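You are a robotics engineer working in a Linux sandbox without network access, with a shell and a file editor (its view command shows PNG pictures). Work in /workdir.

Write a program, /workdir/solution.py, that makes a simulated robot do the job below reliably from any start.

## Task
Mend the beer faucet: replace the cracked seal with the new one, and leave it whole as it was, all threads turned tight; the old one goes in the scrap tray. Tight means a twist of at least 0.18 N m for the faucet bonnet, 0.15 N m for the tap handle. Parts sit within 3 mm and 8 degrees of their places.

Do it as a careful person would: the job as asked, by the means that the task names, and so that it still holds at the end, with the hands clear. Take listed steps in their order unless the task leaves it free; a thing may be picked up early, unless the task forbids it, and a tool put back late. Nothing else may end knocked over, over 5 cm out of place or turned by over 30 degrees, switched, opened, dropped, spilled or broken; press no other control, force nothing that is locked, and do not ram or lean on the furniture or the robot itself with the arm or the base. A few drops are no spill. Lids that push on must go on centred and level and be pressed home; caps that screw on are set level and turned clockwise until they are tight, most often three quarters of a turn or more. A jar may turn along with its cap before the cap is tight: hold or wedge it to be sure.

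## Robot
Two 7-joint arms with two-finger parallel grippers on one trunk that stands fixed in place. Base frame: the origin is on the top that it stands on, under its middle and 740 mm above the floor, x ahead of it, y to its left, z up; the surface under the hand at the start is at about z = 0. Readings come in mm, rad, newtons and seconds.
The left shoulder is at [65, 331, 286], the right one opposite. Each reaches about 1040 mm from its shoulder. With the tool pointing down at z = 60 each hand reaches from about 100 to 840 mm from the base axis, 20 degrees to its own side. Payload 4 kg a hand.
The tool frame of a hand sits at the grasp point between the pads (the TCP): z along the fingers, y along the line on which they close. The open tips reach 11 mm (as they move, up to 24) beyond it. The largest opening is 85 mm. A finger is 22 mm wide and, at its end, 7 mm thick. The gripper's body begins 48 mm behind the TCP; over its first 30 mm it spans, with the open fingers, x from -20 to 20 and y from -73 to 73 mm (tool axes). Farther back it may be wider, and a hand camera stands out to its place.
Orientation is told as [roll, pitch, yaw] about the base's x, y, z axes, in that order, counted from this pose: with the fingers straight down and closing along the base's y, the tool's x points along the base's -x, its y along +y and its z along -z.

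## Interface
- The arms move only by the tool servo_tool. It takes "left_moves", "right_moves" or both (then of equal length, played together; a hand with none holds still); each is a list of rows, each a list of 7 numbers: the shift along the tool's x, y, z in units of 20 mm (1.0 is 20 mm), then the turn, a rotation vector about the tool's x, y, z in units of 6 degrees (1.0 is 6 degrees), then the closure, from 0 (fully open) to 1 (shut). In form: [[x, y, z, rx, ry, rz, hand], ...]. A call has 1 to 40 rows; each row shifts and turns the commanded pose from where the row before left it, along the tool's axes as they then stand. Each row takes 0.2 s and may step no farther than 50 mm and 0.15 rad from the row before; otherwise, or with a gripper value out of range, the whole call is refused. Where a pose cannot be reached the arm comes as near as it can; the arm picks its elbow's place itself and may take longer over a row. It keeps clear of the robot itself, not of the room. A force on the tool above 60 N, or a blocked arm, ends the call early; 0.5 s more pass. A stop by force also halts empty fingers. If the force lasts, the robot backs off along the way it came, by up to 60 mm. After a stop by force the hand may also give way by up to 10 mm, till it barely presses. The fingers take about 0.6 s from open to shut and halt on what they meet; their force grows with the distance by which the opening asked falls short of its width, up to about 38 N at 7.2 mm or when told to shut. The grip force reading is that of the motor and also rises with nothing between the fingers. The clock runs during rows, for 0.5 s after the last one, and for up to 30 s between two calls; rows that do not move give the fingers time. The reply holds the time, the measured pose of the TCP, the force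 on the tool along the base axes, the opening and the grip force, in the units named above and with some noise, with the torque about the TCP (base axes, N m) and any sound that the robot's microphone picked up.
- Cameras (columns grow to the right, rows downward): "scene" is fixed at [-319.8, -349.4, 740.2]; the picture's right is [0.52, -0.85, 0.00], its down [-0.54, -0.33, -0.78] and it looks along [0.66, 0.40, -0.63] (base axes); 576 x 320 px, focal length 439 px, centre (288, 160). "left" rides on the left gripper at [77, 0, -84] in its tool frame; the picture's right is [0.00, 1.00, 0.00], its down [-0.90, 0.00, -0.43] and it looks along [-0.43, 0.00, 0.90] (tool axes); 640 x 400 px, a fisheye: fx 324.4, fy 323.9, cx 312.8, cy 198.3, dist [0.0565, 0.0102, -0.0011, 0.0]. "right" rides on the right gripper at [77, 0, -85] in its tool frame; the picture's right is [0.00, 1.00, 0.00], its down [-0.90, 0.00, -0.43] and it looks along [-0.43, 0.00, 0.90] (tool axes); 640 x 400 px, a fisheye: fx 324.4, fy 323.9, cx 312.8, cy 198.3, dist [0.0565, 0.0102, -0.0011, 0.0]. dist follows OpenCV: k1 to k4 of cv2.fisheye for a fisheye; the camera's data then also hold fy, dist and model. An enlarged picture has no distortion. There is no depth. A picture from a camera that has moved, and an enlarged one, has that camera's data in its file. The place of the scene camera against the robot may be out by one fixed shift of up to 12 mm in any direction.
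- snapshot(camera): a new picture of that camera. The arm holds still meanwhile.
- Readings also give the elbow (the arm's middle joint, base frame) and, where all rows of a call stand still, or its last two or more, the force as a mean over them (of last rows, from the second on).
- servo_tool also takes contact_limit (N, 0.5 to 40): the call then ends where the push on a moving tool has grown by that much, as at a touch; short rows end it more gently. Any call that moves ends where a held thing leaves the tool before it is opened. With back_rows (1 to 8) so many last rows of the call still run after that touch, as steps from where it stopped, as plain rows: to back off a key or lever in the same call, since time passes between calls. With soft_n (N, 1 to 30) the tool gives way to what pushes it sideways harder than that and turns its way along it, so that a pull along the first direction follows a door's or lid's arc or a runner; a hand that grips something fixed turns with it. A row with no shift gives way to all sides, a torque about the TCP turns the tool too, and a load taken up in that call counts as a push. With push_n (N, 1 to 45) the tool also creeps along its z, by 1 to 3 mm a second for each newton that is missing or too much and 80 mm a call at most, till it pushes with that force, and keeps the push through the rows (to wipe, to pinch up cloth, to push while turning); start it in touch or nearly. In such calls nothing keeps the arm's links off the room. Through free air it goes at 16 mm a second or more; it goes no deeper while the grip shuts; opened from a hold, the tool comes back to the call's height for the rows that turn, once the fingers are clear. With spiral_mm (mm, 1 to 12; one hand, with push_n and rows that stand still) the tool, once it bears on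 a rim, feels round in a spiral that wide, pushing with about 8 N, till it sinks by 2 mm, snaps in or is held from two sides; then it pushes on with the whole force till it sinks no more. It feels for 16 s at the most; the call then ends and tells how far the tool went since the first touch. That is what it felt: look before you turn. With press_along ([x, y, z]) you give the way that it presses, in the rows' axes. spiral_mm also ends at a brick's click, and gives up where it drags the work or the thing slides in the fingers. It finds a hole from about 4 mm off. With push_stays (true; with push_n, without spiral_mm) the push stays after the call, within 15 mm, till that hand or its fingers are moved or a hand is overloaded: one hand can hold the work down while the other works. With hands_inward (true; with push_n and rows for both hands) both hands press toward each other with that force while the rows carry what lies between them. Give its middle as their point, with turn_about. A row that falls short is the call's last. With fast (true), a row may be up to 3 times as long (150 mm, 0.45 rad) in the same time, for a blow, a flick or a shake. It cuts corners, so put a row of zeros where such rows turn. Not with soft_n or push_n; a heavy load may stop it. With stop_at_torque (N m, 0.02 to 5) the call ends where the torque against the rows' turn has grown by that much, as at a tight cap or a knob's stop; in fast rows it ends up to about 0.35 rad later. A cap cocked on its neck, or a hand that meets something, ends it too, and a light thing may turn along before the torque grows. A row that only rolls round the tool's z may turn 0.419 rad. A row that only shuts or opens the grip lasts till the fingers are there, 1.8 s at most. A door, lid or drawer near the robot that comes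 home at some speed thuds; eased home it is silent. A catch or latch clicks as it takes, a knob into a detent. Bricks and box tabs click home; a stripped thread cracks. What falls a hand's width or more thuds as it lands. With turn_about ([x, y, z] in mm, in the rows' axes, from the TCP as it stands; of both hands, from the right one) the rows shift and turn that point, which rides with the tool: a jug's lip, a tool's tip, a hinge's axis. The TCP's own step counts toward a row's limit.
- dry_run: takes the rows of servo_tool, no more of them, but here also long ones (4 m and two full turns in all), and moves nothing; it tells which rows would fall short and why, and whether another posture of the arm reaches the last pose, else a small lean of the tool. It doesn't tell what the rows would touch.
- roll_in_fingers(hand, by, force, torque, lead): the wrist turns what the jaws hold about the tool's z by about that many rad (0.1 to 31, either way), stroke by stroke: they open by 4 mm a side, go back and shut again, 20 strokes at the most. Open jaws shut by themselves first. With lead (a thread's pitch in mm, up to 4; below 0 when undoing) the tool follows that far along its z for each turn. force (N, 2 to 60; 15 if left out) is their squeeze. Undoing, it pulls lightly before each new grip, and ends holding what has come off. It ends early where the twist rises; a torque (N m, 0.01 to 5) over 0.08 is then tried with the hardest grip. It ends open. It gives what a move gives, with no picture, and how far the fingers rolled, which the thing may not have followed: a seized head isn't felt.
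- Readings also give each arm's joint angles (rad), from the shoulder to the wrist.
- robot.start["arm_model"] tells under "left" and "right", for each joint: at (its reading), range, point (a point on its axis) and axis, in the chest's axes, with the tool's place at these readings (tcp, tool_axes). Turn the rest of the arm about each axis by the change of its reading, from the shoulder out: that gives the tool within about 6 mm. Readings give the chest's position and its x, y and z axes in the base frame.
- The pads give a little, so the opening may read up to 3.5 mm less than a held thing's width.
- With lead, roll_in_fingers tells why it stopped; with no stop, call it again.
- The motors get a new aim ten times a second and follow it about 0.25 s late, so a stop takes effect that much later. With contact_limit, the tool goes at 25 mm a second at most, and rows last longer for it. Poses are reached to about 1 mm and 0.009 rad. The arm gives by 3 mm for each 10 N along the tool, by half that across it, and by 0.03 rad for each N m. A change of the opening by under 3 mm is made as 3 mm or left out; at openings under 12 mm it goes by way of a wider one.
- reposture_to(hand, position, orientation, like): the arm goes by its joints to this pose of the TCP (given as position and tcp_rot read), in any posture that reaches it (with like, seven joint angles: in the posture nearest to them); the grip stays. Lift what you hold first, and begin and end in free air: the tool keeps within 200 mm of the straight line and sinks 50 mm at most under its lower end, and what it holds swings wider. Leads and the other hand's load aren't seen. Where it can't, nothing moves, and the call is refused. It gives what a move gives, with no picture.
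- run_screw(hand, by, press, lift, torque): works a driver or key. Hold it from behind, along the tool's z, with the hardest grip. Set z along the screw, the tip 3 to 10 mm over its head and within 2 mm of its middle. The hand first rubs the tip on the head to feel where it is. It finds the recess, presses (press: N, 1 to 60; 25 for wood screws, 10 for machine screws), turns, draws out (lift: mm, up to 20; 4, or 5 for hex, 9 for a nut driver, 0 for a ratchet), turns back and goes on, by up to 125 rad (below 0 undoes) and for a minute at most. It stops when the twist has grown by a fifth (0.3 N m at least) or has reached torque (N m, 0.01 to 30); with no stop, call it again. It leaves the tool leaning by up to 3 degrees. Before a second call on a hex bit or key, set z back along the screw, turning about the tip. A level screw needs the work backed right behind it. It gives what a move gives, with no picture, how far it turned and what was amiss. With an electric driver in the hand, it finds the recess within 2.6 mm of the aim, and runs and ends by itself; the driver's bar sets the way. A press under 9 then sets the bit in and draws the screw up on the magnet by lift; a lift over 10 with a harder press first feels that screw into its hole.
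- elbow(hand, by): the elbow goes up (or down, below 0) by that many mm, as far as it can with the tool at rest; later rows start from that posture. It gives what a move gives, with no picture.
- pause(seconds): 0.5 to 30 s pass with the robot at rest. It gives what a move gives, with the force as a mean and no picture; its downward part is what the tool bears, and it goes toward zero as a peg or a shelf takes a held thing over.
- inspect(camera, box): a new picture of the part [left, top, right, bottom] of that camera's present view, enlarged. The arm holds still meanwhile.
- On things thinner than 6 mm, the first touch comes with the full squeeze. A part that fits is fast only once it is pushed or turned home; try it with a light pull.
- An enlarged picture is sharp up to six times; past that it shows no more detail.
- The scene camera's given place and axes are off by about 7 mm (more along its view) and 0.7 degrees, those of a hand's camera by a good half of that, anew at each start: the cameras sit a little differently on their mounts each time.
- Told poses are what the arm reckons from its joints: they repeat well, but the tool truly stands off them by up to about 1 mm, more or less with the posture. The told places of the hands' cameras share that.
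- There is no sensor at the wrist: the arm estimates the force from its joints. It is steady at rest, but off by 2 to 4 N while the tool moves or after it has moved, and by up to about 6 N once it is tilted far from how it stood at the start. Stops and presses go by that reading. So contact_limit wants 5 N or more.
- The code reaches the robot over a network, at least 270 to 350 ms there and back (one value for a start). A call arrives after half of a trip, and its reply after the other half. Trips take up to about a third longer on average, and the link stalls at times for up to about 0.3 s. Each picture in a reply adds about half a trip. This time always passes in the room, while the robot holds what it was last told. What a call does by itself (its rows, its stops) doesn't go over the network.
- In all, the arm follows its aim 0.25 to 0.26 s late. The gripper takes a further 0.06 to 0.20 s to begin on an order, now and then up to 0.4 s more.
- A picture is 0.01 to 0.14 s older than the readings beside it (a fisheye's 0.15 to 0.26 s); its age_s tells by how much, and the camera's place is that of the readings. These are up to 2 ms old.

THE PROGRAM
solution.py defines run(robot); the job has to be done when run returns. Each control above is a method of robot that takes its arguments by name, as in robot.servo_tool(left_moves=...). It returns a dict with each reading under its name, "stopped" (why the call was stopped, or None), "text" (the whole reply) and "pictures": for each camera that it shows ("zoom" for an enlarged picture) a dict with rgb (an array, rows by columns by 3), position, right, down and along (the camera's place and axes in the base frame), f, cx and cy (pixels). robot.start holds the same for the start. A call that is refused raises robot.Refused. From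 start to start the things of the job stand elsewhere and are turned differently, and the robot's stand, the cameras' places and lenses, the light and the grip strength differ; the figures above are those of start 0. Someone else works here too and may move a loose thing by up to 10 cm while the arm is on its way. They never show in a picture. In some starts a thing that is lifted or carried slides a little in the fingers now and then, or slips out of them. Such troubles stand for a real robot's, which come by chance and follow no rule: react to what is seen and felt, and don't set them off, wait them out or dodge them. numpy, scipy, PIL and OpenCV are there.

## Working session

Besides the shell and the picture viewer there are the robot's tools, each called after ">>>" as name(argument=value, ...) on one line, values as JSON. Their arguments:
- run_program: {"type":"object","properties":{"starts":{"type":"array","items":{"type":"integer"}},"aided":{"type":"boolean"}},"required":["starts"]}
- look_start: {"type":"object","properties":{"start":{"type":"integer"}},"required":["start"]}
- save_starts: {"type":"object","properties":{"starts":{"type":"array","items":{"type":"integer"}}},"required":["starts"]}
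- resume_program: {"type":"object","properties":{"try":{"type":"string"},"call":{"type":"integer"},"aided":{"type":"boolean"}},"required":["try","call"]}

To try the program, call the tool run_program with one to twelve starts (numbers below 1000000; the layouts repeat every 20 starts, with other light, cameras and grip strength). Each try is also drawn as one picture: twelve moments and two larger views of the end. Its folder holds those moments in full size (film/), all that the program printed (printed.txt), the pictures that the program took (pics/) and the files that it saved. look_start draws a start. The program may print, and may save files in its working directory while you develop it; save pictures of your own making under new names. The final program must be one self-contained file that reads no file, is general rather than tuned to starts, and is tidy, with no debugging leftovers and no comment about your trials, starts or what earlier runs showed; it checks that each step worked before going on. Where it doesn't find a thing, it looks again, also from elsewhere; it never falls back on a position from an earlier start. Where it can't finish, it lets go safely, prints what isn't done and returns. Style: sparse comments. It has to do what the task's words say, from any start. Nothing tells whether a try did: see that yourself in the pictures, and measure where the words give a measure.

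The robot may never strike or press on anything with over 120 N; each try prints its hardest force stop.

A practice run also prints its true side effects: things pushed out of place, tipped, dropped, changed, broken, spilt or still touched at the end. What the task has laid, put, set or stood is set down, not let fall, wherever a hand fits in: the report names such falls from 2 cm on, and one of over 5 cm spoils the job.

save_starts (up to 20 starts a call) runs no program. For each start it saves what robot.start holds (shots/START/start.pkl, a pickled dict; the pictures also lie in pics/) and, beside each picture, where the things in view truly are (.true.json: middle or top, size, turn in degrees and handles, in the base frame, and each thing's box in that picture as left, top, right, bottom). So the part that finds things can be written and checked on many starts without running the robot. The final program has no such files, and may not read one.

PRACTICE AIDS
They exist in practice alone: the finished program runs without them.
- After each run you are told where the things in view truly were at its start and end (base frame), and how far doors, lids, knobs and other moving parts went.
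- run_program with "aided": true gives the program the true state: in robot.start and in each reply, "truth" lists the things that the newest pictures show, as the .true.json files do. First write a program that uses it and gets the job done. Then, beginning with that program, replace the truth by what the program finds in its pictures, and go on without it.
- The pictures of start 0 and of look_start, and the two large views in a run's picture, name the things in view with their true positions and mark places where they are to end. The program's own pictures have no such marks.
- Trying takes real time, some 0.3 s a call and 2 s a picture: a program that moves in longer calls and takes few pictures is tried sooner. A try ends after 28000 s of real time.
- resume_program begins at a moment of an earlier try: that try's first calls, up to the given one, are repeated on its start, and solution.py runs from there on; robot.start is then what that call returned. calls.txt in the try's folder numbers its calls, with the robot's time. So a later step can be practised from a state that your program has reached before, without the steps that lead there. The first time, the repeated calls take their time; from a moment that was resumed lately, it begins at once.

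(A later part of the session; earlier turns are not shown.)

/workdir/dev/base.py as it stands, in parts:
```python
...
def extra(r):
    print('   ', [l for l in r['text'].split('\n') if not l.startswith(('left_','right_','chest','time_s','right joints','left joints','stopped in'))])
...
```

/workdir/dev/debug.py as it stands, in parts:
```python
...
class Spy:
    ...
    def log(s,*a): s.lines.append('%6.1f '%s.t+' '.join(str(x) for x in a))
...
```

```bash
        yaw = self.mid_yaw(point)
        like = [float(-self.sign * (yaw + np.pi)), 0.2, 0.0, 1.5, 0.0, 1.45, 0.0]
        try:
            self.read(self.robot.reposture_to(hand=self.side, position=[float(v) for v in point],
                                              orientation=[0.0, 0.0, float(wrap(yaw))], like=like))
            self.sync()
        except self.robot.Refused:
            self.move((point, yaw, 0))

    def can_follow(self, way):
        reply = self.robot.dry_run(**{self.side + '_moves': self.rows(way, 400, 1.0)})
        return 'every row is in reach' in reply['text']

    def feels_tight(self):
        reply = self.read(self.robot.roll_in_fingers(hand=self.side, by=0.8, force=38, torque=TIGHT, lead=PITCH))
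        self.sync()
        return 'rose to the torque asked for' in reply['text']

    def look(self, point=None, radius=0.0):
        """A picture from the hand's camera: the whole view, or an enlarged one round the point."""
        if point is not None:
            point = self.lens.tool(self.pose.local(point))
            middle, half = self.lens.project(point), max(radius * self.lens.scale(point), 34)
            box = np.clip([middle - half, middle + half], 0, self.lens.size).astype(int)
            if np.all(box[1] - box[0] > half):
                return View(self.robot.inspect(camera=self.side, box=box.ravel().tolist())['pictures']['zoom'], self)
        return View(self.robot.snapshot(camera=self.side)['pictures'][self.side], self)


def hull(opening):
    """Points that fill the hand, the wrist and the camera's line of sight, in the tool frame."""
    w = opening / 2
    bodies = [  # sections as (z, least x, greatest x, greatest y)
        [(TIP, -11, 11, w + 8), (12, -11, 11, w + 14), (-20, -14, 14, w + 16), (-75, -20, 20, 68), (-100, -20, 20, 68)],
        [(-87, -55, 98, 18), (-135, -55, 98, 18)],
        [(-140, -36, 78, 46), (-172, -36, 78, 46)],
        [(-105, -36, 36, 36), (-280, -36, 36, 36)],
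        [(0, 11, 11, 0), (-84, 77, 77, 0)]]
    points = []
    for body in bodies:
        for first, second in zip(body, body[1:]):
            step = 8 if first[0] > -80 else 16
            for z, back, front, side in np.linspace(first, second, int((first[0] - second[0]) / step) + 2):
                xs, ys = np.linspace(back, front, int((front - back) / step) + 2), np.linspace(-side, side, int(2 * side / step) + 2)
                points += [(x, y, z) for x in xs for y in ys]
    return np.array(points)


PAD = grid((X, 11), (UP, 18), step=1) + (TIP - 18) * UP


def grasp_point(part, pose, yaw, lean, aside):
    """Where the TCP must be for the pads to take a resting part without touching the top under it."""
    pad = PAD @ tool_axes(yaw, lean).T
    tips = part.hold - TIP if pose.axes[2, 2] > 0.8 else 1.5
    z = part.lowest(pose) + tips - pad[:, 2].min()
    middle = pose(max(part.height / 2, part.height - 16) * UP)
    level = pad[np.argsort(np.abs(z + pad[:, 2] - middle[2]), kind='stable')[:23]].mean(0)
    return at(middle - level, z) + aside * turned(yaw)[:, 0]


def tilt_in(axes):
    """How far a part is tilted about the closing line, from its axes in the tool frame."""
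    return np.arctan2(-axes[0, 2], -axes[2, 2])


def resting_lean(part, tilt):
    """The lean at which a part held at this tilt is best set down, with the quarter turns it then lacks to stand."""
    rests = [(0, 0.0), (1, np.pi / 2), (1, -np.pi / 2), (0 if part.reversible else 2, np.pi)]
    return min((lacking, wrap(rest - tilt)) for lacking, rest in rests if -0.85 < wrap(rest - tilt) < 1.05)


EOF
cat > src/5_job.py <<'EOF'
class Job:
    def __init__(self, robot):
        self.robot = robot
        self.hands = [Hand(robot, 'right'), Hand(robot, 'left')]
        self.hand, self.bench = self.hands[0], None
        self.held, self.grip = None, None  # the part in the fingers and its pose in the tool frame
        self.blocked = []

    # Getting about

    def cruise(self):
        """The height of the TCP at which the hand and its load clear the faucet."""
        below = np.linalg.norm(self.grip(self.held.corners), axis=-1).max() if self.held else 0
        return (self.bench.top() if self.bench else 200) + 16 + max(below, TIP)

    def way_to(self, point, yaw, lean):
        here, *angles = self.hand.stance
        if apart(point, here) < 12 and np.abs(np.subtract(angles, [yaw, lean])).max() < 0.15:
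            return [(point, yaw, lean)]
        z = self.cruise()
        return [(at(here, max(z, here[2])), *angles), (at(point, max(z, point[2])), yaw, lean), (point, yaw, lean)]

    def go(self, point, yaw, lean=0.0):
        arrived = self.hand.move(*self.way_to(point, yaw, lean))
        self.check_grip()
        if not arrived:
            raise Setback('the arm did not get where it was going')

    def check_grip(self):
        if self.held and self.hand.width < 5:
            part, self.held = self.held, None
            self.hand.jaws(85)
            raise Setback(f'the {part.name} left the fingers')

    def rolls(self, point):
        return self.hand.mid_yaw(point) + np.linspace(-SWING, SWING, 19)

    def choose(self, options, part, floor):
        """Of options (cost, point, yaw, lean, ...), the reachable one that best suits the room round the hand."""
        hand, points = self.hand, hull(2 * part.radius + 14)

        def rated(cost, point, yaw, lean, *more):
            tool = Pose(point, tool_axes(yaw, lean))
            room = self.bench.room(tool(points), part, floor).min()
            cost += 0.1 * max(25 - room, 0) + max(6 - room, 0) + 0.3 * abs(yaw - hand.mid_yaw(point))
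            cost += 0.2 * max(250 - apart(tool(-250 * UP), hand.shoulder), 0)
            cost += 6 * sum(apart(point, place) < 25 and abs(wrap(yaw - angle)) < 0.6 for place, angle in self.blocked)
            return cost, point, yaw, lean, *more

        for option in sorted((rated(*option) for option in options), key=lambda option: option[0])[:40]:
            if hand.can_follow(self.way_to(*option[1:4])):
                return option
        raise Setback(f'there is no way to reach the place of the {part.name}')

    def grasps(self, part, pose):
        """The ways to take a resting part, as (cost, point, yaw, lean, shift along the pads)."""
        x, y, z = pose.axes[:, 2]
        yaws, mid = self.rolls(pose.position), self.hand.mid_yaw(pose.position)
        if abs(z) < 0.7:
            yaws = [mid + wrap(np.arctan2(y, x) + turn - mid) for turn in (0, np.pi)]
        for yaw in yaws:
            for lean in (0, -0.26, 0.26, -0.52, 0.52, -0.79, 0.79, 1.0):
                lacking, next_lean = resting_lean(part, tilt_in(tool_axes(yaw, lean).T @ pose.axes))
                cost = 25 * lacking + 8 * max(abs(lean), abs(next_lean))
                for aside in (0, -5, 5) if lean == 0 else (0,):
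                    yield cost + 0.4 * abs(aside), grasp_point(part, pose, yaw, lean, aside), yaw, lean, aside

    # Looking

    def look_round(self, point, count, *zoom):
        hand, views = self.hand, []
        yaws = hand.mid_yaw(point) + np.linspace(-SWING, SWING, count)
        if hand.stance[1] > yaws.mean():
            yaws = yaws[::-1]
        self.go(point, yaws[0])
        for yaw in yaws:
            hand.roll(yaw)
            views.append(hand.look(*zoom))
        if hand.table is None:
            hand.table = table_colour(views)
        return views

    def survey(self):
        """Finds the faucet, the tray and the new seal roughly, and picks the arm that reaches them best."""
        for hand in self.hands:
            here, yaw, _ = hand.stance
            hand.move((at(here, max(here[2], 450)), yaw, 0))
        right, left = self.hands
        left.unfold(left.rest)
        right.unfold(np.array([320, -60, 420]))
        for lookout in ([320, -30, 350], [300, 130, 380], [330, -190, 380]):
            views = self.look_round(np.array(lookout), 6)
            places, tray, seals = handle_places(views), tray_in(views), likely_places(NEW_SEAL, views)
            if len(places) and tray and len(seals):
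                break
        else:
            raise Trouble('the faucet, the scrap tray and the new seal were not all found')
        self.bench = Bench(views, faucet_pose(places[0], views), tray, [right.shoulder, left.shoulder])
        self.bench.mark(seals[0], 24, False)
        self.go(right.rest, right.mid_yaw(right.rest))
        self.hand = min(self.hands, key=lambda hand: self.effort(hand, [seals[0], tray.position + 4 * UP]))
        return places

    def effort(self, hand, places):
        self.hand, total = hand, 0.02 * max(350 - apart(self.bench.axis, hand.shoulder), 0)
        for place in places:
            try:
                total += self.choose(self.grasps(NEW_SEAL, Pose(place)), NEW_SEAL, place[2])[0]
            except Setback:
                total += 1000
            total += 0.01 * max(350 - apart(place, hand.shoulder), 0)
        return total

    def measure(self, places):
        """Measures the faucet closely, and with it the camera's mount, and maps the table."""
        for place in places:
            wide = self.look_round(at(place, 300), 6)
            place = min([*handle_places(wide), place + 40 * X], key=lambda other: apart(other, place))
            axis, share = calibrate(place, self.look_round(at(place, 220), 4, at(place, 130), 58), wide)
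            if share > 0.5:
                break
        else:
            raise Trouble('the faucet was not recognised')
        bench = self.bench = Bench(wide, faucet_pose(axis, wide), tray_in(wide) or self.bench.tray, self.bench.shoulders)
        for place in likely_places(NEW_SEAL, wide)[:1]:
            bench.mark(place, 20, False)
        for pose in bench.candidates(NEW_SEAL, wide)[:1]:
            bench.loose[NEW_SEAL] = pose

    def examine(self, part, pose):
        """Looks closely at a part that should rest at the pose, notes where it is and returns that, or None."""
        bench, centre = self.bench, part.centre(pose)
        view = self.hand.look(centre, part.height / 2 + part.radius + 14)
        seen, share = bench.fit(part, view, [pose * Pose(np.zeros(3), turned(spin)) for spin in part.spins], 10, False)
        if share < 0.75:
            seen, share = max((seen, share), bench.fit_anyhow(part, view, centre), key=lambda fit: fit[1])
        bench.loose.pop(part, None)
        if share > 0.55:
            bench.loose[part] = seen
        return bench.loose.get(part)

    def find(self, part):
        """Searches the table for a part, from where the hand is and then from all round the faucet."""
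        hand, axis = self.hand, self.bench.axis
        hand.jaws(85)
        lookouts = [hand.aim.position, axis] + [axis + 130 * turned(yaw)[:, 0] for yaw in np.arange(5) * 1.26]
        for lookout in lookouts:
            for turn in (0, 2.1, -2.1):
                stance = at(lookout, 250), hand.mid_yaw(lookout) + turn, 0
                if not hand.can_follow(self.way_to(*stance)):
                    continue
                self.go(*stance)
                for pose in self.bench.candidates(part, [hand.look()])[:3]:
                    if self.examine(part, pose):
                        return self.bench.loose[part]
        raise Trouble(f'the {part.name} was not found')

    def on_stem(self, part):
        """The height of the part's foot on the stem, or None if it is not there."""
        hand, axis, shape = self.hand, self.bench.axis, Shape({part: part.seat}, {STEM: 0})
        rises = np.arange(-2, STEM.height - part.seat, 0.7)[:, None] * UP
        for turn in (0, 1.6, -1.6):
            self.go(at(axis, self.cruise()), hand.mid_yaw(axis) + turn)
            view = hand.look(at(axis, part.seat + part.height / 2 + 8), part.height / 2 + 22)
            pose, share = best_fit(shape, [Pose(axis, turned(spin)) for spin in part.spins], view, rises, 1,
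                                   np.diag([0.25, 0.25, 2, 0.01, 0.01, 0.15]))
            if share > 0.62 and view.coloured(shape, part, pose) > 0.2 and pose.position[2] > -3:
                return part.seat + pose.position[2]
        return None

    def measure_grip(self):
        """Looks how the held part sits in the fingers."""
        part, tool = self.held, self.hand.pose
        expected = tool * self.grip
        view = self.hand.look(part.centre(expected), part.height / 2 + part.radius + 14)
        pads = Pose(tool(15 * UP), tool.axes)
        poses = [pads * Pose(np.zeros(3), turned(0, tilt)) * pads.inverse() * expected * Pose(np.zeros(3), turned(spin))
                 for tilt in (0, -0.2, 0.2, -0.4, 0.4) for spin in part.spins]
        slack = np.diag([2, 0.7, 2, 0.02, 0.1, 0.15]) @ np.kron(np.eye(2), tool.axes.T)
        x, _, z = tool.axes.T
        pose, share = best_fit(Shape({part: 0}), poses, view, grid((x, 9), (z, 9), step=1), 1, slack)
        # One view tells depth only roughly, so a small slip along the fingers is not believed.
        slip = (pose.position - expected.position) @ z
        if share > 0.6:
            self.grip = tool.inverse() * (slid(pose, view, z, -slip) if abs(slip) < 2.5 else pose)

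    def looks_like(self, colour, points):
        """Whether those of the points that the hand and its load leave in view have the colour."""
        view, part = self.hand.look(), self.held
        eye = view.camera().position
        aside = np.cross(unit(points - eye), part.centre(view.tool * self.grip) - eye)
        points = points[np.linalg.norm(aside, axis=1) > np.hypot(part.height / 2, part.radius) + 4]
        return not len(points) or view.matches(colour, points).sum() >= 0.88 * view.shows(points).sum()

    # Handling

    def close_on(self, part, pose):
        hand = self.hand
        hand.jaws(0)
        grip = hand.pose.inverse() * pose
        self.held, self.grip = part, Pose(grip.position - part.centre(grip)[1] * Y, grip.axes)
        self.check_grip()

    def pick(self, part):
        hand, bench = self.hand, self.bench
        pose = bench.loose.get(part) or self.find(part)
        _, point, yaw, lean, aside = self.choose(self.grasps(part, pose), part, part.lowest(pose))
        hand.set_jaws(2 * part.radius + 14)
        clear = max(pose(part.corners)[..., 2].max() - part.lowest(pose) - part.hold + TIP, 8)
        self.go(point + (clear + 45) * UP, yaw, lean)
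        for rise, tolerance in ((clear + 8, 10), (0, 3), (None, 3)):
            seen = self.examine(part, pose)
            if not seen or np.linalg.norm(seen(np.outer([0, part.height], UP)) - pose(np.outer([0, part.height], UP)), axis=1).max() > tolerance:
                raise Setback(f'the {part.name} is not where it was')
            pose = seen
            if rise is not None:
                self.descend(grasp_point(part, pose, yaw, lean, aside) + rise * UP)
        del bench.loose[part]
        self.close_on(part, pose)
        if abs(hand.width - 2 * part.radius) > 5:
            self.release()
            raise Setback(f'the {part.name} was gripped askew')

    def descend(self, point):
        """Lowers the open hand to the point; a touch well above it means that something is in the way."""
        hand = self.hand
        for _ in range(2):
            if hand.feel(point):
                return
            if hand.pose.position[2] < point[2] + 2.5:
                hand.play(hand.rows([(hand.aim.position + UP, *hand.stance[1:])], 2))
                return
        self.blocked.append((point, hand.stance[1]))
        raise Setback('something is in the way of the fingers')

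    def release(self):
        part, self.held = self.held, None
        self.hand.jaws(max(self.hand.width, 2 * part.radius) + 14)

    def placing(self, place, yaw, lean):
        """Where the TCP is when the held part's middle is over the place, and the part or a pad touches down."""
        tool = Pose(np.zeros(3), tool_axes(yaw, lean))
        lowest = min(self.held.lowest(tool * self.grip), tool(PAD)[:, 2].min())
        return place - at(self.held.centre(tool * self.grip), lowest)

    def set_down(self, places, leans, area, colour):
        """Sets the held part on one of the places. If the area round it lacks the colour, returns that place."""
        hand, part = self.hand, self.held
        options = [(2 * rank + 8 * abs(lean), self.placing(place, yaw, lean), yaw, lean, place)
                   for rank, place in enumerate(places) for yaw in self.rolls(place) for lean in leans]
        _, point, yaw, lean, place = self.choose(options, part, places[0][2])
        for z in (self.cruise(), point[2] + 40):
            self.go(at(point, z), yaw, lean)
            if not self.looks_like(colour, place + area):
                return place
        tilt = tilt_in(self.grip.axes)
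        self.measure_grip()
        change = wrap(tilt - tilt_in(self.grip.axes))
        if abs(change) > 0.15:
            raise Setback(f'the {part.name} has turned in the fingers')
        point = self.placing(place, yaw, lean + change)
        self.go(point + 30 * UP, yaw, lean + change)
        hand.feel(point + 7 * UP)
        hand.feel(point - 10 * UP, 7, 2)
        self.check_grip()
        if hand.pose.position[2] > point[2] + 9:
            return place
        pose = hand.pose * self.grip
        self.release()
        self.go(hand.aim.position + 50 * UP, yaw, lean + change)
        self.examine(part, Pose(pose.position + (place[2] - part.lowest(pose)) * UP, pose.axes))
        return None

    def park(self):
        _, lean = resting_lean(self.held, tilt_in(self.grip.axes))
        spots, area = self.bench.free_spots(self.hand.shoulder), grid((X, 18), (Y, 18), step=3)
        if not len(spots):
            raise Trouble('there is no free place on the table')
        taken = self.set_down(spots, [lean], area, is_table)
        if taken is not None:
            self.bench.mark(taken, 20, True)
            raise Setback('a place on the table was not free')

    def stroke(self, part, way):
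        """Rolls back with open jaws, then turns the part: clockwise if `way` is 1, the other way if it is -1."""
        hand = self.hand
        mid, z = hand.mid_yaw(self.bench.axis), hand.aim.position[2]
        hand.set_jaws(2 * part.radius + 12)
        free = hand.roll(mid + way * SWING)
        hand.set_jaws(0)
        if not (free and hand.roll(mid - way * SWING, max(-way * PITCH * SWING / np.pi, part.seat + part.hold - z))):
            hand.jaws(2 * part.radius + 14)
            raise Setback(f'the hand was stopped while it turned the {part.name}')

    def take_off(self, part, foot):
        """Unscrews the part if it has a thread, and lifts it off the stem once it yields to a light pull."""
        hand, bench = self.hand, self.bench
        hand.set_jaws(2 * part.radius + 14)
        self.go(at(bench.axis, self.cruise()), hand.mid_yaw(bench.axis))
        self.descend(at(bench.axis, max(foot, part.seat) + part.hold))
        for count in range(1, 2 * part.turns + 4):
            if part.turns:
                self.stroke(part, -1)
            else:
                hand.jaws(0)
            start = hand.stance
            if count * SWING / np.pi < part.turns - (foot - part.seat + 2) / PITCH:
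                continue
            if hand.feel(start[0] + 8 * UP, 10, 2) and hand.pose.position[2] > start[0][2] + 6:
                self.close_on(part, hand.pose * Pose(part.hold * UP, DOWN))
                bench.stack.remove(part)
                hand.feel(at(bench.axis, self.cruise()), 15, 5)
                return self.check_grip()
            hand.play(hand.rows([start], 3))
        hand.jaws(2 * part.radius + 14)
        raise Setback(f'the {part.name} does not come off')

    def put_on(self, part):
        hand, bench = self.hand, self.bench
        yaw, rest = hand.mid_yaw(bench.axis), part.seat + part.turns * PITCH
        if self.holds_straight():
            self.go(at(bench.axis, self.cruise()), yaw)
            self.measure_grip()
        if not self.holds_straight():
            self.park()
            raise Setback(f'the {part.name} had to be set straight')
        _, lean = resting_lean(part, tilt_in(self.grip.axes))
        self.go(self.placing(at(bench.axis, STEM.height + 5), yaw, lean), yaw, lean)
        seated = self.placing(at(bench.axis, rest), yaw, lean)
        hand.feel(seated - 4 * UP, 8, 3)
        if hand.pose.position[2] > seated[2] + 2.5:
            hand.play(hand.still(3), push_n=8, spiral_mm=3)
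        self.check_grip()
        if hand.pose.position[2] > seated[2] + 4.5:
            hand.feel(at(hand.aim.position, self.cruise()), 15, 5)
            raise Setback(f'the {part.name} did not go onto the stem')
        self.release()
        bench.stack.append(part)

    def holds_straight(self):
        lacking, lean = resting_lean(self.held, tilt_in(self.grip.axes))
        return not lacking and abs(lean) < 0.12

    def screw_on(self, part):
        hand, axis = self.hand, self.bench.axis
        mid, needed = hand.mid_yaw(axis), int((part.turns + 0.4) * np.pi / SWING) + 1
        hand.set_jaws(2 * part.radius + 14)
        self.go(at(axis, part.seat + part.turns * PITCH + part.hold), mid)
        for count in range(1, needed + 4):
            self.stroke(part, 1)
            if count >= needed:
                hand.set_jaws(2 * part.radius + 12)
                hand.roll(mid)
                tight = hand.feels_tight()
                hand.jaws(2 * part.radius + 12)
                self.go(at(axis, part.seat + part.hold), mid)
                if tight:
                    return True
        return False

    # The steps; each takes up the work from whatever state a setback has left

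    def remove(self, part):
        bench = self.bench
        if not self.held:
            foot = self.on_stem(part)
            if foot is None:
                self.not_on_stem(part)
                self.find(part)
                return
            if part not in bench.stack:
                bench.stack.append(part)
            self.take_off(part, foot)
        if part is not OLD_SEAL:
            self.park()

    def not_on_stem(self, part):
        if part in self.bench.stack:
            self.bench.stack.remove(part)

    def scrap(self, part):
        bench = self.bench
        if not self.held:
            if part not in bench.loose:
                self.remove(part)
            if part in bench.loose:
                if bench.in_tray(part.centre(bench.loose[part])):
                    return
                self.pick(part)
        leans = [0, -0.26, 0.26, -0.52, 0.52, -0.79, 0.79]
        floor = grid((X, 42), (Y, 30), step=6) @ bench.tray.axes.T
        if self.set_down([bench.tray(4 * UP)], leans, floor, is_red) is not None:
            self.find_tray()
            raise Setback('the scrap tray is not where it was')
        if not bench.in_tray(part.centre(bench.loose.get(part) or self.find(part))):
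            raise Setback(f'the {part.name} is not in the scrap tray')

    def find_tray(self):
        bench = self.bench
        for lookout in (at(bench.axis, 300), at((bench.axis + bench.tray.position) / 2, 380)):
            tray = tray_in(self.look_round(lookout, 6))
            if tray:
                bench.tray = tray
                return
        raise Trouble('the scrap tray was not found')

    def install(self, part):
        bench = self.bench
        if part not in bench.stack and not self.held:
            if part not in bench.loose and self.on_stem(part):
                bench.stack.append(part)
            else:
                self.pick(part)
        if self.held:
            self.put_on(part)
        tight = not part.turns or self.screw_on(part)
        foot = self.on_stem(part)
        if foot is None:
            self.not_on_stem(part)
            raise Setback(f'the {part.name} is not on the stem')
        if not tight or foot > part.seat + 2.5:
            self.take_off(part, foot)
            raise Setback(f'the {part.name} did not seat')

    def check_scrap(self, part):
        bench = self.bench
        self.find_tray()
        for pose in bench.candidates(part, [self.hand.look()]):
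            pass

    def persist(self, step, part):
        for _ in range(12):
            try:
                return step(part)
            except (Setback, self.robot.Refused) as setback:
                reason = setback
                print(f'Trying again: {reason}')
        raise Trouble(reason)

    def withdraw(self):
        """Sets down what is still held and takes the hand clear."""
        hand = self.hand
        for _ in range(3):
            try:
                if self.held:
                    self.park()
            except (Setback, Trouble, self.robot.Refused) as reason:
                print(f'Could not set the part down: {reason}')
        if not self.held:
            hand.jaws(max(hand.width, 45))
        here, yaw, lean = hand.stance
        hand.move((at(here, max(here[2], 260)), yaw, lean), (hand.rest, hand.mid_yaw(hand.rest), 0))


def run(robot):
    job = Job(robot)
    steps = [(f'take off the {part.name}', job.remove, part) for part in (HANDLE, FERRULE, BONNET, RING)]
    steps += [('put the cracked seal in the scrap tray', job.scrap, OLD_SEAL)]
    steps += [(f'fit the {part.name}', job.install, part) for part in (NEW_SEAL, RING, BONNET, FERRULE, HANDLE)]
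    try:
        job.measure(job.survey())
        while steps:
            job.persist(*steps[0][1:])
            steps.pop(0)
        print('The faucet is mended.')
    except (Trouble, Setback, robot.Refused) as reason:
        print(f'Stopped: {reason}. Not done: {"; ".join(name for name, *_ in steps)}.')
    job.withdraw()
EOF
cat > dev/debug.py <<'EOF'


# ---- development wrapper (never in the final program)
import pickle, sys, time, traceback
TN={'handle':'tap handle','ferrule':'brass ferrule','bonnet':'faucet bonnet','friction ring':'friction ring','cracked seal':'cracked seal','new seal':'new seal'}
class Spy:
    def __init__(s,robot):
        s.robot,s.start,s.Refused=robot,robot.start,robot.Refused; s.truth={}; s.t=0; s.data=[]; s.lines=[]; s.n={}; s.note(robot.start); s.job=None
    def note(s,r):
        for t in r.get('truth') or []: s.truth[t['name']]=t
        s.t=r.get('time_s',s.t)
    def log(s,*a): s.lines.append('%6.1f '%s.t+' '.join(str(x) for x in a))
    def __getattr__(s,name):
        def call(**k):
            s.n[name]=s.n.get(name,0)+1
            try: r=getattr(s.robot,name)(**k)
            except s.Refused as e: s.log('REFUSED',name,str(e)[:200]); raise
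            s.note(r)
            if name=='dry_run':
                if 'every row is in reach' not in r['text']: s.log('  dry',r['text'][:150].replace('\n',' '))
                return r
            x=[l[:110] for l in r['text'].split('\n') if l.startswith('heard')]
            if r.get('stopped') and "row's line" not in r['stopped']: x.append(r['stopped'][:130])
            if x: s.log('  !',name,where(2),x)
            if 'spiral_mm' in k: s.log('  spiral',[l[:160] for l in r['text'].split('\n') if not l.startswith(('left','right','chest','time_s','stops so'))])
            if name in ('snapshot','inspect'):
                pic=r['pictures']['zoom' if name=='inspect' else k['camera']]; H=[h for h in s.job.hands if h.side==k['camera']][0]
                s.data.append(dict(tag=where(3),side=H.side,pic={a:(v if a!='rgb' else cv2.imencode('.png',v)[1]) for a,v in pic.items()},p=H.pose.position.copy(),R=H.pose.axes.copy(),w=H.width,truth=dict(s.truth),t=s.t,mount=H.mount.copy(),table=H.table,grip=s.job.held and (s.job.grip.position,s.job.grip.axes)))
            return r
        return call
def where(k):
    f=sys._getframe(k); names=[]; part=''
    while f and len(names)<3:
        if f.f_code.co_name not in ('wrapped','call','play','look','persist','run','_run','<lambda>'): names.append(f.f_code.co_name)
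        if not part and isinstance(f.f_locals.get('part'),Part): part=f.f_locals['part'].name
        f=f.f_back
    return ' '.join(names[:2]+[part])
def brief(v):
    if isinstance(v,Part): return v.name
    if isinstance(v,Pose): return 'P(%s z%s)'%(v.position.round(1),v.axes[:,2].round(2))
    if isinstance(v,(tuple,list)): return '('+', '.join(brief(x) for x in v[:5])+')'
    if isinstance(v,np.ndarray): return str(v.round(1)) if v.size<7 else 'arr'
    if isinstance(v,(float,np.floating)): return '%.2f'%v
    return str(v) if v is None or isinstance(v,(int,bool,str,np.bool_)) else '.'
def spy_on(owner,name,spy,args=True):
    inner=owner[name] if isinstance(owner,dict) else getattr(owner,name)
    def wrapped(*a,**k):
        try: r=inner(*a,**k)
        except (Setback,Trouble) as e:
            if not getattr(e,'told',0): spy.log('SETBACK',name,e); e.told=1
            raise
        x=''
        job=spy.job; parts=[p for p in a if isinstance(p,Part)] or ([job.held] if job.held else [])
        if name in ('measure_grip','close_on','take_off') and job.held: x='grip '+brief(job.grip)+' w%.1f at %s'%(job.hand.width,brief(job.held.centre(job.hand.pose*job.grip)))
        if name=='examine' and r: x='c'+brief(parts[0].centre(r))
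        if name in ('put_on','descend','release'): x='tcp '+brief(job.hand.pose.position)
        if name=='calibrate': x=str(job.hand.mount.round(3))+job.hand.side
        if parts and name in ('examine','on_stem','measure_grip','close_on') and TN[parts[0].name] in spy.truth: t=spy.truth[TN[parts[0].name]]; x+=' true %s t%s'%(t['centre'],t['tilt'])
        spy.log(name,parts[0].name if parts else '','->',brief(r if name!='best_fit' else r[1]) if r is not None else '',x,'#%d'%(len(spy.data)-1))
        return r
    if isinstance(owner,dict): owner[name]=wrapped
    else: setattr(owner,name,wrapped)
_run=run
def run(robot):
    np.set_printoptions(suppress=True,linewidth=200)
    spy=Spy(robot); init=Job.__init__
    def born(job,r): spy.job=job; init(job,r)
    Job.__init__=born
    for n in 'survey effort measure choose examine find on_stem measure_grip looks_like close_on pick descend release set_down park take_off put_on screw_on remove scrap install find_tray'.split(): spy_on(Job,n,spy)
    spy_on(Hand,'feels_tight',spy); spy_on(Bench,'fit',spy); spy_on(globals(),'calibrate',spy); spy_on(globals(),'best_fit',spy)
    try: globals().get('EXPERIMENT',_run)(spy)
    except Exception: spy.log(traceback.format_exc()); print(traceback.format_exc()[-600:])
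    finally:
        spy.log(spy.n,'cpu %.0f'%time.process_time()); open('log.txt','w').write('\n'.join(spy.lines)+'\n'); pickle.dump(spy.data,open('data.pkl','wb'))
EOF
cat > dev/build.sh <<'EOF'
#!/bin/bash
# build.sh [final | extra files]
cd /workdir
if [ "$1" = final ]; then cat src/*.py > solution.py; else cat src/*.py dev/debug.py "$@" > solution.py; fi
python3 -c "import ast;ast.parse(open('solution.py').read())" && wc -l solution.py
EOF
chmod +x dev/build.sh; dev/build.sh; python3 -c "
exec(open('dev/h.py').read())
print(CELLS.shape, hull(32).shape)
for lean in (0,.26,.52,.79,-.79,1.0): print(lean,grasp_point(NEW_SEAL,Pose([0,0,0]),0,lean,0),grasp_point(HANDLE,Pose([0,0,0]),0,lean,0))
for p in resting(HANDLE,np.zeros(3),0)[6:7]:
  for yaw in (0,np.pi):
    for lean in (-.79,0,.79): t=tilt_in(tool_axes(yaw,lean).T@p.axes); print(yaw,lean,t,resting_lean(HANDLE,t),grasp_point(HANDLE,p,yaw,lean,0))
"
```

```text
1299 solution.py
(284, 347, 3) (2638, 3)
0 [ 0.   0.  25.5] [ 0.  0. 57.]
0.26 [ 1.83  0.   27.52] [ 1.87  0.   59.02]
0.52 [ 4.19  0.   27.79] [ 4.19  0.   59.29]
0.79 [ 9.35  0.   26.21] [ 5.68  0.   57.71]
-0.79 [-9.35  0.   26.21] [-5.68  0.   57.71]
1.0 [12.63  0.   23.72] [ 5.05  0.   55.22]
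0 -0.79 2.3607963267948966 (1, np.float64(-0.79)) [ 6.9   0.   26.21]
0 0 1.5707963267948966 (1, np.float64(0.0)) [18.   0.  25.5]
0 0.79 0.7807963267948965 (0, np.float64(-0.7807963267948965)) [29.1   0.   26.21]
3.141592653589793 -0.79 -0.7807963267948965 (0, np.float64(0.7807963267948965)) [29.1  -0.   26.21]
3.141592653589793 0 -1.5707963267948966 (1, np.float64(0.0)) [18.   0.  25.5]
3.141592653589793 0.79 -2.3607963267948966 (1, np.float64(0.79)) [ 6.9   0.   26.21]
```

```bash
cd /workdir && wc -l src/*.py dev/debug.py
```

```text
   85 src/0_head.py
  134 src/1_parts.py
  167 src/2_vision.py
  193 src/3_finding.py
  178 src/4_hand.py
  468 src/5_job.py
   74 dev/debug.py
 1299 total
```

>>> run_program(starts=[0,2,5,12,14,16], aided=true)

```text
start 0: the program ran to its end; ended at 670 s after 290 calls; force stops 0; side effects: none; picture: runs/016_start0/film.png
truly, at the start (base frame, mm): new seal middle [149.0, -122.0, 5.0], turned 135.0 degrees; brass ferrule middle [223.0, 40.0, 96.0], turned -90.0 degrees; faucet bonnet middle [223.0, 40.0, 77.0], turned -90.0 degrees; tap handle middle [223.0, 40.0, 136.0], turned -90.0 degrees; scrap top [294.0, 171.0, 4.0], turned -88.0 degrees; peg block middle [270.0, -150.0, 12.0], turned -90.0 degrees; faucet leaflet middle [518.0, 111.0, 133.0], turned -99.0 degrees; scrap tray middle [294.0, 171.0, 11.0], turned -88.0 degrees; long brown tile middle [328.0, 355.0, 6.0], turned -90.0 degrees; short white tile middle [195.0, 325.0, 6.0], turned 0.0 degrees; short black tile middle [270.0, 370.0, 6.0], turned -90.0 degrees; small teal tile middle [190.0, 384.0, 6.0], turned -90.0 degrees
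truly, at the end (base frame, mm): new seal middle [223.0, 40.0, 73.0], turned 78.0 degrees; friction ring middle [223.0, 40.0, 82.0], turned -84.0 degrees; brass ferrule middle [224.0, 40.0, 96.0], turned 141.0 degrees; faucet bonnet middle [223.0, 40.0, 77.0], turned -106.0 degrees; tap handle middle [223.0, 40.0, 136.0], turned -99.0 degrees; cracked seal middle [294.0, 167.0, 9.0], turned -25.0 degrees; scrap top [294.0, 171.0, 4.0], turned -88.0 degrees; mosaic sample middle [449.0, 640.0, 77.0], turned -90.0 degrees; square black tile middle [305.0, 455.0, 6.0], turned -90.0 degrees
Trying again: the new seal is not where it was
Trying again: the new seal is not where it was
The faucet is mended.

start 2: the program ran to its end; ended at 418 s after 405 calls; force stops 0; side effects: none; picture: runs/016_start2/film.png
truly, at the start (base frame, mm): new seal middle [403.0, 67.0, 5.0], turned 86.0 degrees; brass ferrule middle [340.0, 77.0, 96.0], turned -180.0 degrees; faucet bonnet middle [340.0, 77.0, 77.0], turned -180.0 degrees; tap handle middle [340.0, 77.0, 136.0], turned -180.0 degrees; scrap top [506.0, 88.0, 4.0], turned -153.0 degrees; faucet leaflet middle [424.0, -208.0, 133.0], turned -172.0 degrees; scrap tray middle [506.0, 88.0, 11.0], turned -153.0 degrees; peg block middle [150.0, 30.0, 12.0], turned -180.0 degrees; long brown tile middle [655.0, -28.0, 6.0], turned -180.0 degrees; short white tile middle [625.0, 105.0, 6.0], turned -90.0 degrees; short black tile middle [670.0, 30.0, 6.0], turned -180.0 degrees
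truly, at the end (base frame, mm): new seal middle [403.0, 67.0, 5.0], turned 86.0 degrees; friction ring middle [342.0, -55.0, 4.0], turned 92.0 degrees; brass ferrule middle [233.0, 23.0, 6.0], turned 48.0 degrees; faucet bonnet middle [425.0, 163.0, 13.0], turned -173.0 degrees; tap handle middle [357.0, 196.0, 34.0], turned -117.0 degrees; cracked seal middle [505.0, 90.0, 9.0], turned 161.0 degrees; scrap top [506.0, 88.0, 4.0], turned -153.0 degrees; wiring chart middle [370.0, -506.0, 133.0], turned 0.0 degrees
Trying again: there is no way to reach the place of the new seal
Trying again: there is no way to reach the place of the new seal
Trying again: there is no way to reach the place of the new seal
Trying again: there is no way to reach the place of the new seal
Trying again: there is no way to reach the place of the new seal
Trying again: there is no way to reach the place of the new seal
Trying again: there is no way to reach the place of the new seal
Trying again: there is no way to reach the place of the new seal
Trying again: there is no way to reach the place of the new seal
Trying again: there is no way to reach the place of the new seal
Trying again: there is no way to reach the place of the new seal
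Trying again: there is no way to reach the place of the new seal
Stopped: there is no way to reach the place of the new seal. Not done: fit the new seal; fit the friction ring; fit the bonnet; fit the ferrule; fit the handle.

start 5: the program ran to its end; ended at 639 s after 278 calls; force stops 0; side effects: none; picture: runs/016_start5/film.png
truly, at the start (base frame, mm): new seal middle [14.0, -157.0, 5.0], turned 169.0 degrees; brass ferrule middle [223.0, -160.0, 96.0], turned -90.0 degrees; faucet bonnet middle [223.0, -160.0, 77.0], turned -90.0 degrees; tap handle middle [223.0, -160.0, 136.0], turned -90.0 degrees; scrap top [116.0, -54.0, 4.0], turned -100.0 degrees; faucet leaflet middle [535.0, -113.0, 133.0], turned -101.0 degrees; peg block middle [270.0, -350.0, 12.0], turned -90.0 degrees
truly, at the end (base frame, mm): new seal middle [223.0, -161.0, 73.0], turned -168.0 degrees; brass ferrule middle [223.0, -160.0, 96.0], turned 139.0 degrees; faucet bonnet middle [223.0, -160.0, 77.0], turned -108.0 degrees; tap handle middle [223.0, -160.0, 136.0], turned -109.0 degrees; cracked seal middle [119.0, -56.0, 9.0], turned -42.0 degrees; scrap top [116.0, -54.0, 4.0], turned -100.0 degrees; mosaic sample middle [449.0, 440.0, 77.0], turned -90.0 degrees
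The faucet is mended.

start 12: the program ran to its end; ended at 640 s after 270 calls; force stops 0; side effects: none; picture: runs/016_start12/film.png
truly, at the start (base frame, mm): new seal middle [177.0, 66.0, 5.0], turned -51.0 degrees; brass ferrule middle [173.0, -10.0, 96.0], turned -90.0 degrees; faucet bonnet middle [173.0, -10.0, 77.0], turned -90.0 degrees; tap handle middle [173.0, -10.0, 136.0], turned -90.0 degrees; scrap top [218.0, 163.0, 4.0], turned -84.0 degrees; faucet leaflet middle [468.0, 102.0, 133.0], turned -81.0 degrees; scrap tray middle [218.0, 163.0, 11.0], turned -84.0 degrees; long brown tile middle [278.0, 305.0, 6.0], turned -90.0 degrees; short black tile middle [220.0, 320.0, 6.0], turned -90.0 degrees; short white tile middle [145.0, 275.0, 6.0], turned 0.0 degrees
truly, at the end (base frame, mm): new seal middle [173.0, -10.0, 73.0], turned -98.0 degrees; brass ferrule middle [173.0, -10.0, 96.0], turned 138.0 degrees; faucet bonnet middle [173.0, -10.0, 77.0], turned -136.0 degrees; tap handle middle [173.0, -10.0, 136.0], turned -101.0 degrees; cracked seal middle [217.0, 161.0, 9.0], turned -142.0 degrees; scrap top [218.0, 163.0, 4.0], turned -84.0 degrees; mosaic sample middle [399.0, 590.0, 77.0], turned -90.0 degrees
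The faucet is mended.

start 14: the program ran to its end; ended at 664 s after 289 calls; force stops 0; side effects: none; picture: runs/016_start14/film.png
truly, at the start (base frame, mm): new seal middle [77.0, -41.0, 5.0], turned 69.0 degrees; brass ferrule middle [223.0, 40.0, 96.0], turned -90.0 degrees; faucet bonnet middle [223.0, 40.0, 77.0], turned -90.0 degrees; tap handle middle [223.0, 40.0, 136.0], turned -90.0 degrees; scrap top [121.0, 144.0, 4.0], turned -51.0 degrees; faucet leaflet middle [516.0, -52.0, 133.0], turned -93.0 degrees; peg block middle [270.0, -150.0, 12.0], turned -90.0 degrees
truly, at the end (base frame, mm): new seal middle [224.0, 40.0, 73.0], turned 179.0 degrees; brass ferrule middle [223.0, 40.0, 96.0], turned 134.0 degrees; faucet bonnet middle [223.0, 40.0, 77.0], turned -109.0 degrees; tap handle middle [223.0, 40.0, 136.0], turned -103.0 degrees; cracked seal middle [124.0, 143.0, 9.0], turned -120.0 degrees; scrap top [121.0, 144.0, 4.0], turned -51.0 degrees; mosaic sample middle [449.0, 640.0, 77.0], turned -90.0 degrees; square black tile middle [305.0, 455.0, 6.0], turned -90.0 degrees
Trying again: the new seal had to be set straight
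The faucet is mended.

start 16: the program ran to its end; ended at 713 s after 331 calls; force stops 7, the hardest at 73 N; side effects: none; picture: runs/016_start16/film.png
truly, at the start (base frame, mm): new seal middle [34.0, 83.0, 5.0], turned -132.0 degrees; brass ferrule middle [173.0, -10.0, 96.0], turned -90.0 degrees; faucet bonnet middle [173.0, -10.0, 77.0], turned -90.0 degrees; tap handle middle [173.0, -10.0, 136.0], turned -90.0 degrees; scrap top [275.0, 146.0, 4.0], turned -110.0 degrees; scrap tray middle [275.0, 146.0, 11.0], turned -110.0 degrees; faucet leaflet middle [485.0, -2.0, 133.0], turned -87.0 degrees; long brown tile middle [278.0, 305.0, 6.0], turned -90.0 degrees; short black tile middle [220.0, 320.0, 6.0], turned -90.0 degrees; short white tile middle [145.0, 275.0, 6.0], turned 0.0 degrees; square black tile middle [255.0, 405.0, 6.0], turned -90.0 degrees; small teal tile middle [140.0, 334.0, 6.0], turned -90.0 degrees
truly, at the end (base frame, mm): new seal middle [174.0, -9.0, 73.0], turned -129.0 degrees; brass ferrule middle [172.0, -11.0, 96.0], turned 139.0 degrees; faucet bonnet middle [173.0, -10.0, 77.0], turned -147.0 degrees; tap handle middle [173.0, -10.0, 136.0], turned -108.0 degrees; cracked seal middle [272.0, 145.0, 9.0], turned -168.0 degrees; scrap top [275.0, 146.0, 4.0], turned -110.0 degrees; mosaic sample middle [399.0, 590.0, 77.0], turned -90.0 degrees
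Trying again: the arm did not get where it was going
Trying again: the arm did not get where it was going
Trying again: the arm did not get where it was going
Trying again: the arm did not get where it was going
Trying again: the arm did not get where it was going
Trying again: the arm did not get where it was going
Trying again: the bonnet left the fingers
Trying again: the new seal had to be set straight
The faucet is mended.
```

```bash
cd /workdir/runs && grep -v "best_fit\| fit " 016_start16/log.txt | cut -c1-210 | head -70; echo; grep "dry" 016_start2/log.txt | cut -c1-200 | head -8; grep -n "effort\|choose" 016_start2/log.txt | head -8
```

```text
  49.0 choose new seal -> (4.02, [30.3 87.8 27.5], -1.76, -0.26, 0)  #5
  49.0 choose new seal -> (0.89, [274.1 147.6  29.5], -3.30, 0, 0)  #5
  49.0 effort  -> 5.10  #5
  49.0   dry left hand would fall short: row 6 (row 6: the arm would meet the robot's body; short by 27.0 mm and 0.0 rad; no clear posture reaches the last pose fr
  49.0   dry left hand would fall short: row 4 (row 4: the arm would meet the robot's body; short by 27.0 mm and 0.0 rad; no clear posture reaches the last pose fr
  49.0   dry left hand would fall short: row 4 (row 4: the arm would meet the robot's body; short by 31.0 mm and 0.0 rad; no clear posture reaches the last pose fr
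  49.0   dry left hand would fall short: row 6 (row 6: the arm would meet the robot's body; short by 31.0 mm and 0.0 rad; no clear posture reaches the last pose fr
  49.0   dry left hand would fall short: row 4 (row 4: the arm would meet the robot's body; short by 40.0 mm and 0.0 rad; no clear posture reaches the last pose fr
  49.0   dry left hand would fall short: row 6 (row 6: the arm would meet the robot's body; short by 40.0 mm and 0.0 rad; no clear posture reaches the last pose fr
  49.0   dry left hand would fall short: row 6 (row 6: the arm would meet the robot's body; short by 23.0 mm and 0.0 rad; no clear posture reaches the last pose fr
  49.0   dry left hand would fall short: row 5, 6 (row 5: joint 1 at its end (1 is at the shoulder); short by 9.0 mm and 0.07 rad; no clear posture reaches the las
  49.0   dry left hand would fall short: row 3, 4 (row 3: the arm would meet the robot's body; short by 215.0 mm and 0.541 rad; no clear posture reaches the last p
  49.0   dry left hand would fall short: row 4 (row 4: joint 4 at its end (1 is at the shoulder); short by 51.0 mm and 0.0 rad; no clear posture reaches the last p
  49.0   dry left hand would fall short: row 5, 6 (row 5: joint 4 at its end (1 is at the shoulder); short by 134.0 mm and 0.855 rad; another posture of the arm re
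  49.0   dry left hand would fall short: row 3, 4 (row 3: the arm would meet the robot's body; short by 192.0 mm and 0.559 rad; no clear posture reaches the last p
  49.0   dry left hand would fall short: row 4 (row 4: joint 4 at its end (1 is at the shoulder); short by 86.0 mm and 0.0 rad; no clear posture reaches the last p
  49.0 choose new seal -> (13.98, [38.6 89.7 26.2], -5.88, 0.79, 0)  #5
  49.0 choose new seal -> (0.54, [274.1 147.6  29.5], -3.59, 0, 0)  #5
  49.0 effort  -> 16.25  #5
  49.0 survey  -> arr  #5
  88.9 calibrate  -> ([173.2  -9.5  -0. ], 0.70) [ 3.592 -1.405  7.895 -0.002 -0.001 -0.008]right #15
  88.9 measure  ->   #15
  98.5 on_stem handle -> 101.80  true [173.0, -10.0, 136.0] t0 #16
 104.6 descend  ->  tcp [173.1  -9.4 158.8] #16
 178.3 close_on handle ->  grip P([ 0.1  0.  57. ] z[ 0.  0. -1.]) w26.8 at [172.7 -10.  149.7] true [172.0, -10.0, 150.0] t0 #16
 179.9 take_off handle ->  grip P([ 0.1  0.  57. ] z[ 0.  0. -1.]) w26.8 at [172.8  -9.8 165.9] #16
 179.9 choose handle -> (0.00, [144.  106.9  57. ], -1.76, 0.00, [144. 107.   0.])  #16
 185.7 looks_like handle -> True  #17
 187.8 looks_like handle -> True  #18
 187.8 measure_grip handle ->  grip P([ 1.2 -0.6 57. ] z[-0.  0. -1.]) w26.8 at [143.3 108.   74.4] true [144.0, 107.0, 74.0] t0 #19
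 196.0 release  ->  tcp [144.3 106.6  57. ] #19
 197.5 examine handle -> P([144.7 107.3   0. ] z[-0.  0.  1.]) c[144.6 107.3  34. ] true [145.0, 107.0, 34.0] t0 #20
 197.5 set_down  ->   #20
 197.5 park  ->   #20
 197.5 remove handle ->   #20
 200.8 on_stem ferrule -> 94.55  true [173.0, -10.0, 100.0] t0 #21
 205.5 descend  ->  tcp [173.4  -9.5 120.6] #21
 209.9 close_on ferrule ->  grip P([ 0.1  0.  25.7] z[-0. -0. -1.]) w19.6 at [173.   -9.1 108.3] true [173.0, -10.0, 108.0] t0 #21
 212.0 take_off ferrule ->  grip P([ 0.1  0.  25.7] z[-0. -0. -1.]) w19.6 at [173.3  -9.5 138.9] #21
 212.0 choose ferrule -> (0.23, [305.9 -10.   25.7], -2.75, 0.00, [306. -10.   0.])  #21
 215.8 looks_like ferrule -> True  #22
 218.0 looks_like ferrule -> True  #23
 218.0 measure_grip ferrule ->  grip P([-0.3 -0.1 25.7] z[ 0.01 -0.   -1.  ]) w19.6 at [305.7  -9.5  46. ] true [305.0, -10.0, 45.0] t0 #24
 225.9 release  ->  tcp [306.4  -9.4  25.8] #24
 227.4 examine ferrule -> P([306.6  -9.2   0.1] z[0.   0.01 1.  ]) c[306.6  -9.2   6.1] true [306.0, -10.0, 6.0] t0 #25
 227.4 set_down  ->   #25
 227.4 park  ->   #25
 227.4 remove ferrule ->   #25
 231.3 on_stem bonnet -> 69.38  true [173.0, -10.0, 81.0] t0 #26
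 236.8 descend  ->  tcp [173.6  -9.5 100.2] #26
 248.5 close_on bonnet ->  grip P([-0.   0.  30.8] z[ 0. -0. -1.]) w29.2 at [173.6  -9.1  91.7] true [173.0, -10.0, 90.0] t0 #26
 250.2   ! servo_tool feel take_off bonnet ['stopped in row 5 (right hand): the held thing left the tool; the commanded pose is now the measured one']
 250.2 take_off bonnet ->  grip P([-0.   0.  30.8] z[ 0. -0. -1.]) w7.5 at [173.5  -9.6 108. ] #26
 250.2 choose bonnet -> (0.08, [ 279.  -109.    30.8], -2.61, 0.00, [ 279. -109.    0.])  #26
 252.2   ! servo_tool move go bonnet ['stopped in row 2 (right hand): the force on the tool passed its limit at 66 N (the readings are from after the stop); the commande']
 252.2 SETBACK set_down the arm did not get where it was going
 252.2 choose bonnet -> (0.08, [ 279.  -109.    30.8], -2.61, 0.00, [ 279. -109.    0.])  #26
 254.2   ! servo_tool move go bonnet ['stopped in row 3 (right hand): the force on the tool passed its limit at 73 N (the readings are from after the stop); the commande']
 254.2 SETBACK set_down the arm did not get where it was going
 254.2 choose bonnet -> (0.08, [ 279.  -109.    30.8], -2.61, 0.00, [ 279. -109.    0.])  #26
 256.2   ! servo_tool move go bonnet ['stopped in row 2 (right hand): the force on the tool passed its limit at 63 N (the readings are from after the stop); the commande']
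 256.2 SETBACK set_down the arm did not get where it was going
 256.2 choose bonnet -> (0.08, [ 279.  -109.    30.8], -2.61, 0.00, [ 279. -109.    0.])  #26
 258.1   ! servo_tool move go bonnet ['stopped in row 2 (right hand): the force on the tool passed its limit at 67 N (the readings are from after the stop); the commande']
 258.1 SETBACK set_down the arm did not get where it was going
 258.1 choose bonnet -> (0.08, [ 279.  -109.    30.8], -2.61, 0.00, [ 279. -109.    0.])  #26
 260.1   ! servo_tool move go bonnet ['stopped in row 2 (right hand): the force on the tool passed its limit at 67 N (the readings are from after the stop); the commande']
 260.1 SETBACK set_down the arm did not get where it was going
 260.1 choose bonnet -> (0.08, [ 279.  -109.    30.8], -2.61, 0.00, [ 279. -109.    0.])  #26
 262.1   ! servo_tool move go bonnet ['stopped in row 2 (right hand): the force on the tool passed its limit at 68 N (the readings are from after the stop); the commande']

 319.7   dry left hand would fall short: row 2, 3, 4 (row 2: joint 4, 6 at its end (1 is at the shoulder); short by 88.0 mm and 0.227 rad; no clear posture reaches
 319.7   dry left hand would fall short: row 3, 4, 5 (row 3: joint 4 at its end (1 is at the shoulder); short by 45.0 mm and 0.157 rad; no clear posture reaches th
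 319.7   dry left hand would fall short: row 3, 4, 5 (row 3: joint 4 at its end (1 is at the shoulder); short by 39.0 mm and 0.14 rad; no clear posture reaches the
 319.7   dry left hand would fall short: row 2, 3, 4 (row 2: joint 4 at its end (1 is at the shoulder); short by 63.0 mm and 0.14 rad; no clear posture reaches the
 319.7   dry left hand would fall short: row 3, 4, 5 (row 3: joint 4 at its end (1 is at the shoulder); short by 143.0 mm and 0.524 rad; no clear posture reaches t
 319.7   dry left hand would fall short: row 3, 4 (row 3: joint 4 at its end (1 is at the shoulder); short by 272.0 mm and 0.576 rad; no clear posture reaches the 
 319.7   dry left hand would fall short: row 3, 4 (row 3: joint 4 at its end (1 is at the shoulder); short by 273.0 mm and 0.908 rad; no clear posture reaches the 
 319.7   dry left hand would fall short: row 3, 4 (row 3: joint 4 at its end (1 is at the shoulder); short by 124.0 mm and 0.332 rad; no clear posture reaches the 
1:  48.2 choose new seal -> (9.30, [406.2  65.3  27.8], -3.07, -0.52, 0)  #5
2:  48.2 choose new seal -> (0.77, [500.1  84.8  29.5], -1.08, 0, 0)  #5
3:  48.2 effort  -> 10.06  #5
4:  48.2 choose new seal -> (9.18, [406.1  64.4  27.8], -3.28, -0.52, 0)  #5
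5:  48.2 choose new seal -> (0.58, [500.1  84.8  29.5], -4.17, 0, 0)  #5
6:  48.2 effort  -> 9.76  #5
25: 166.6 choose handle -> (0.02, [356.9 197.   56.8], -3.56, -0.00, [357. 197.   0.])  #16
42: 198.4 choose ferrule -> (0.09, [233.9  23.1  25.8], -3.94, -0.00, [234.  23.   0.])  #21
```

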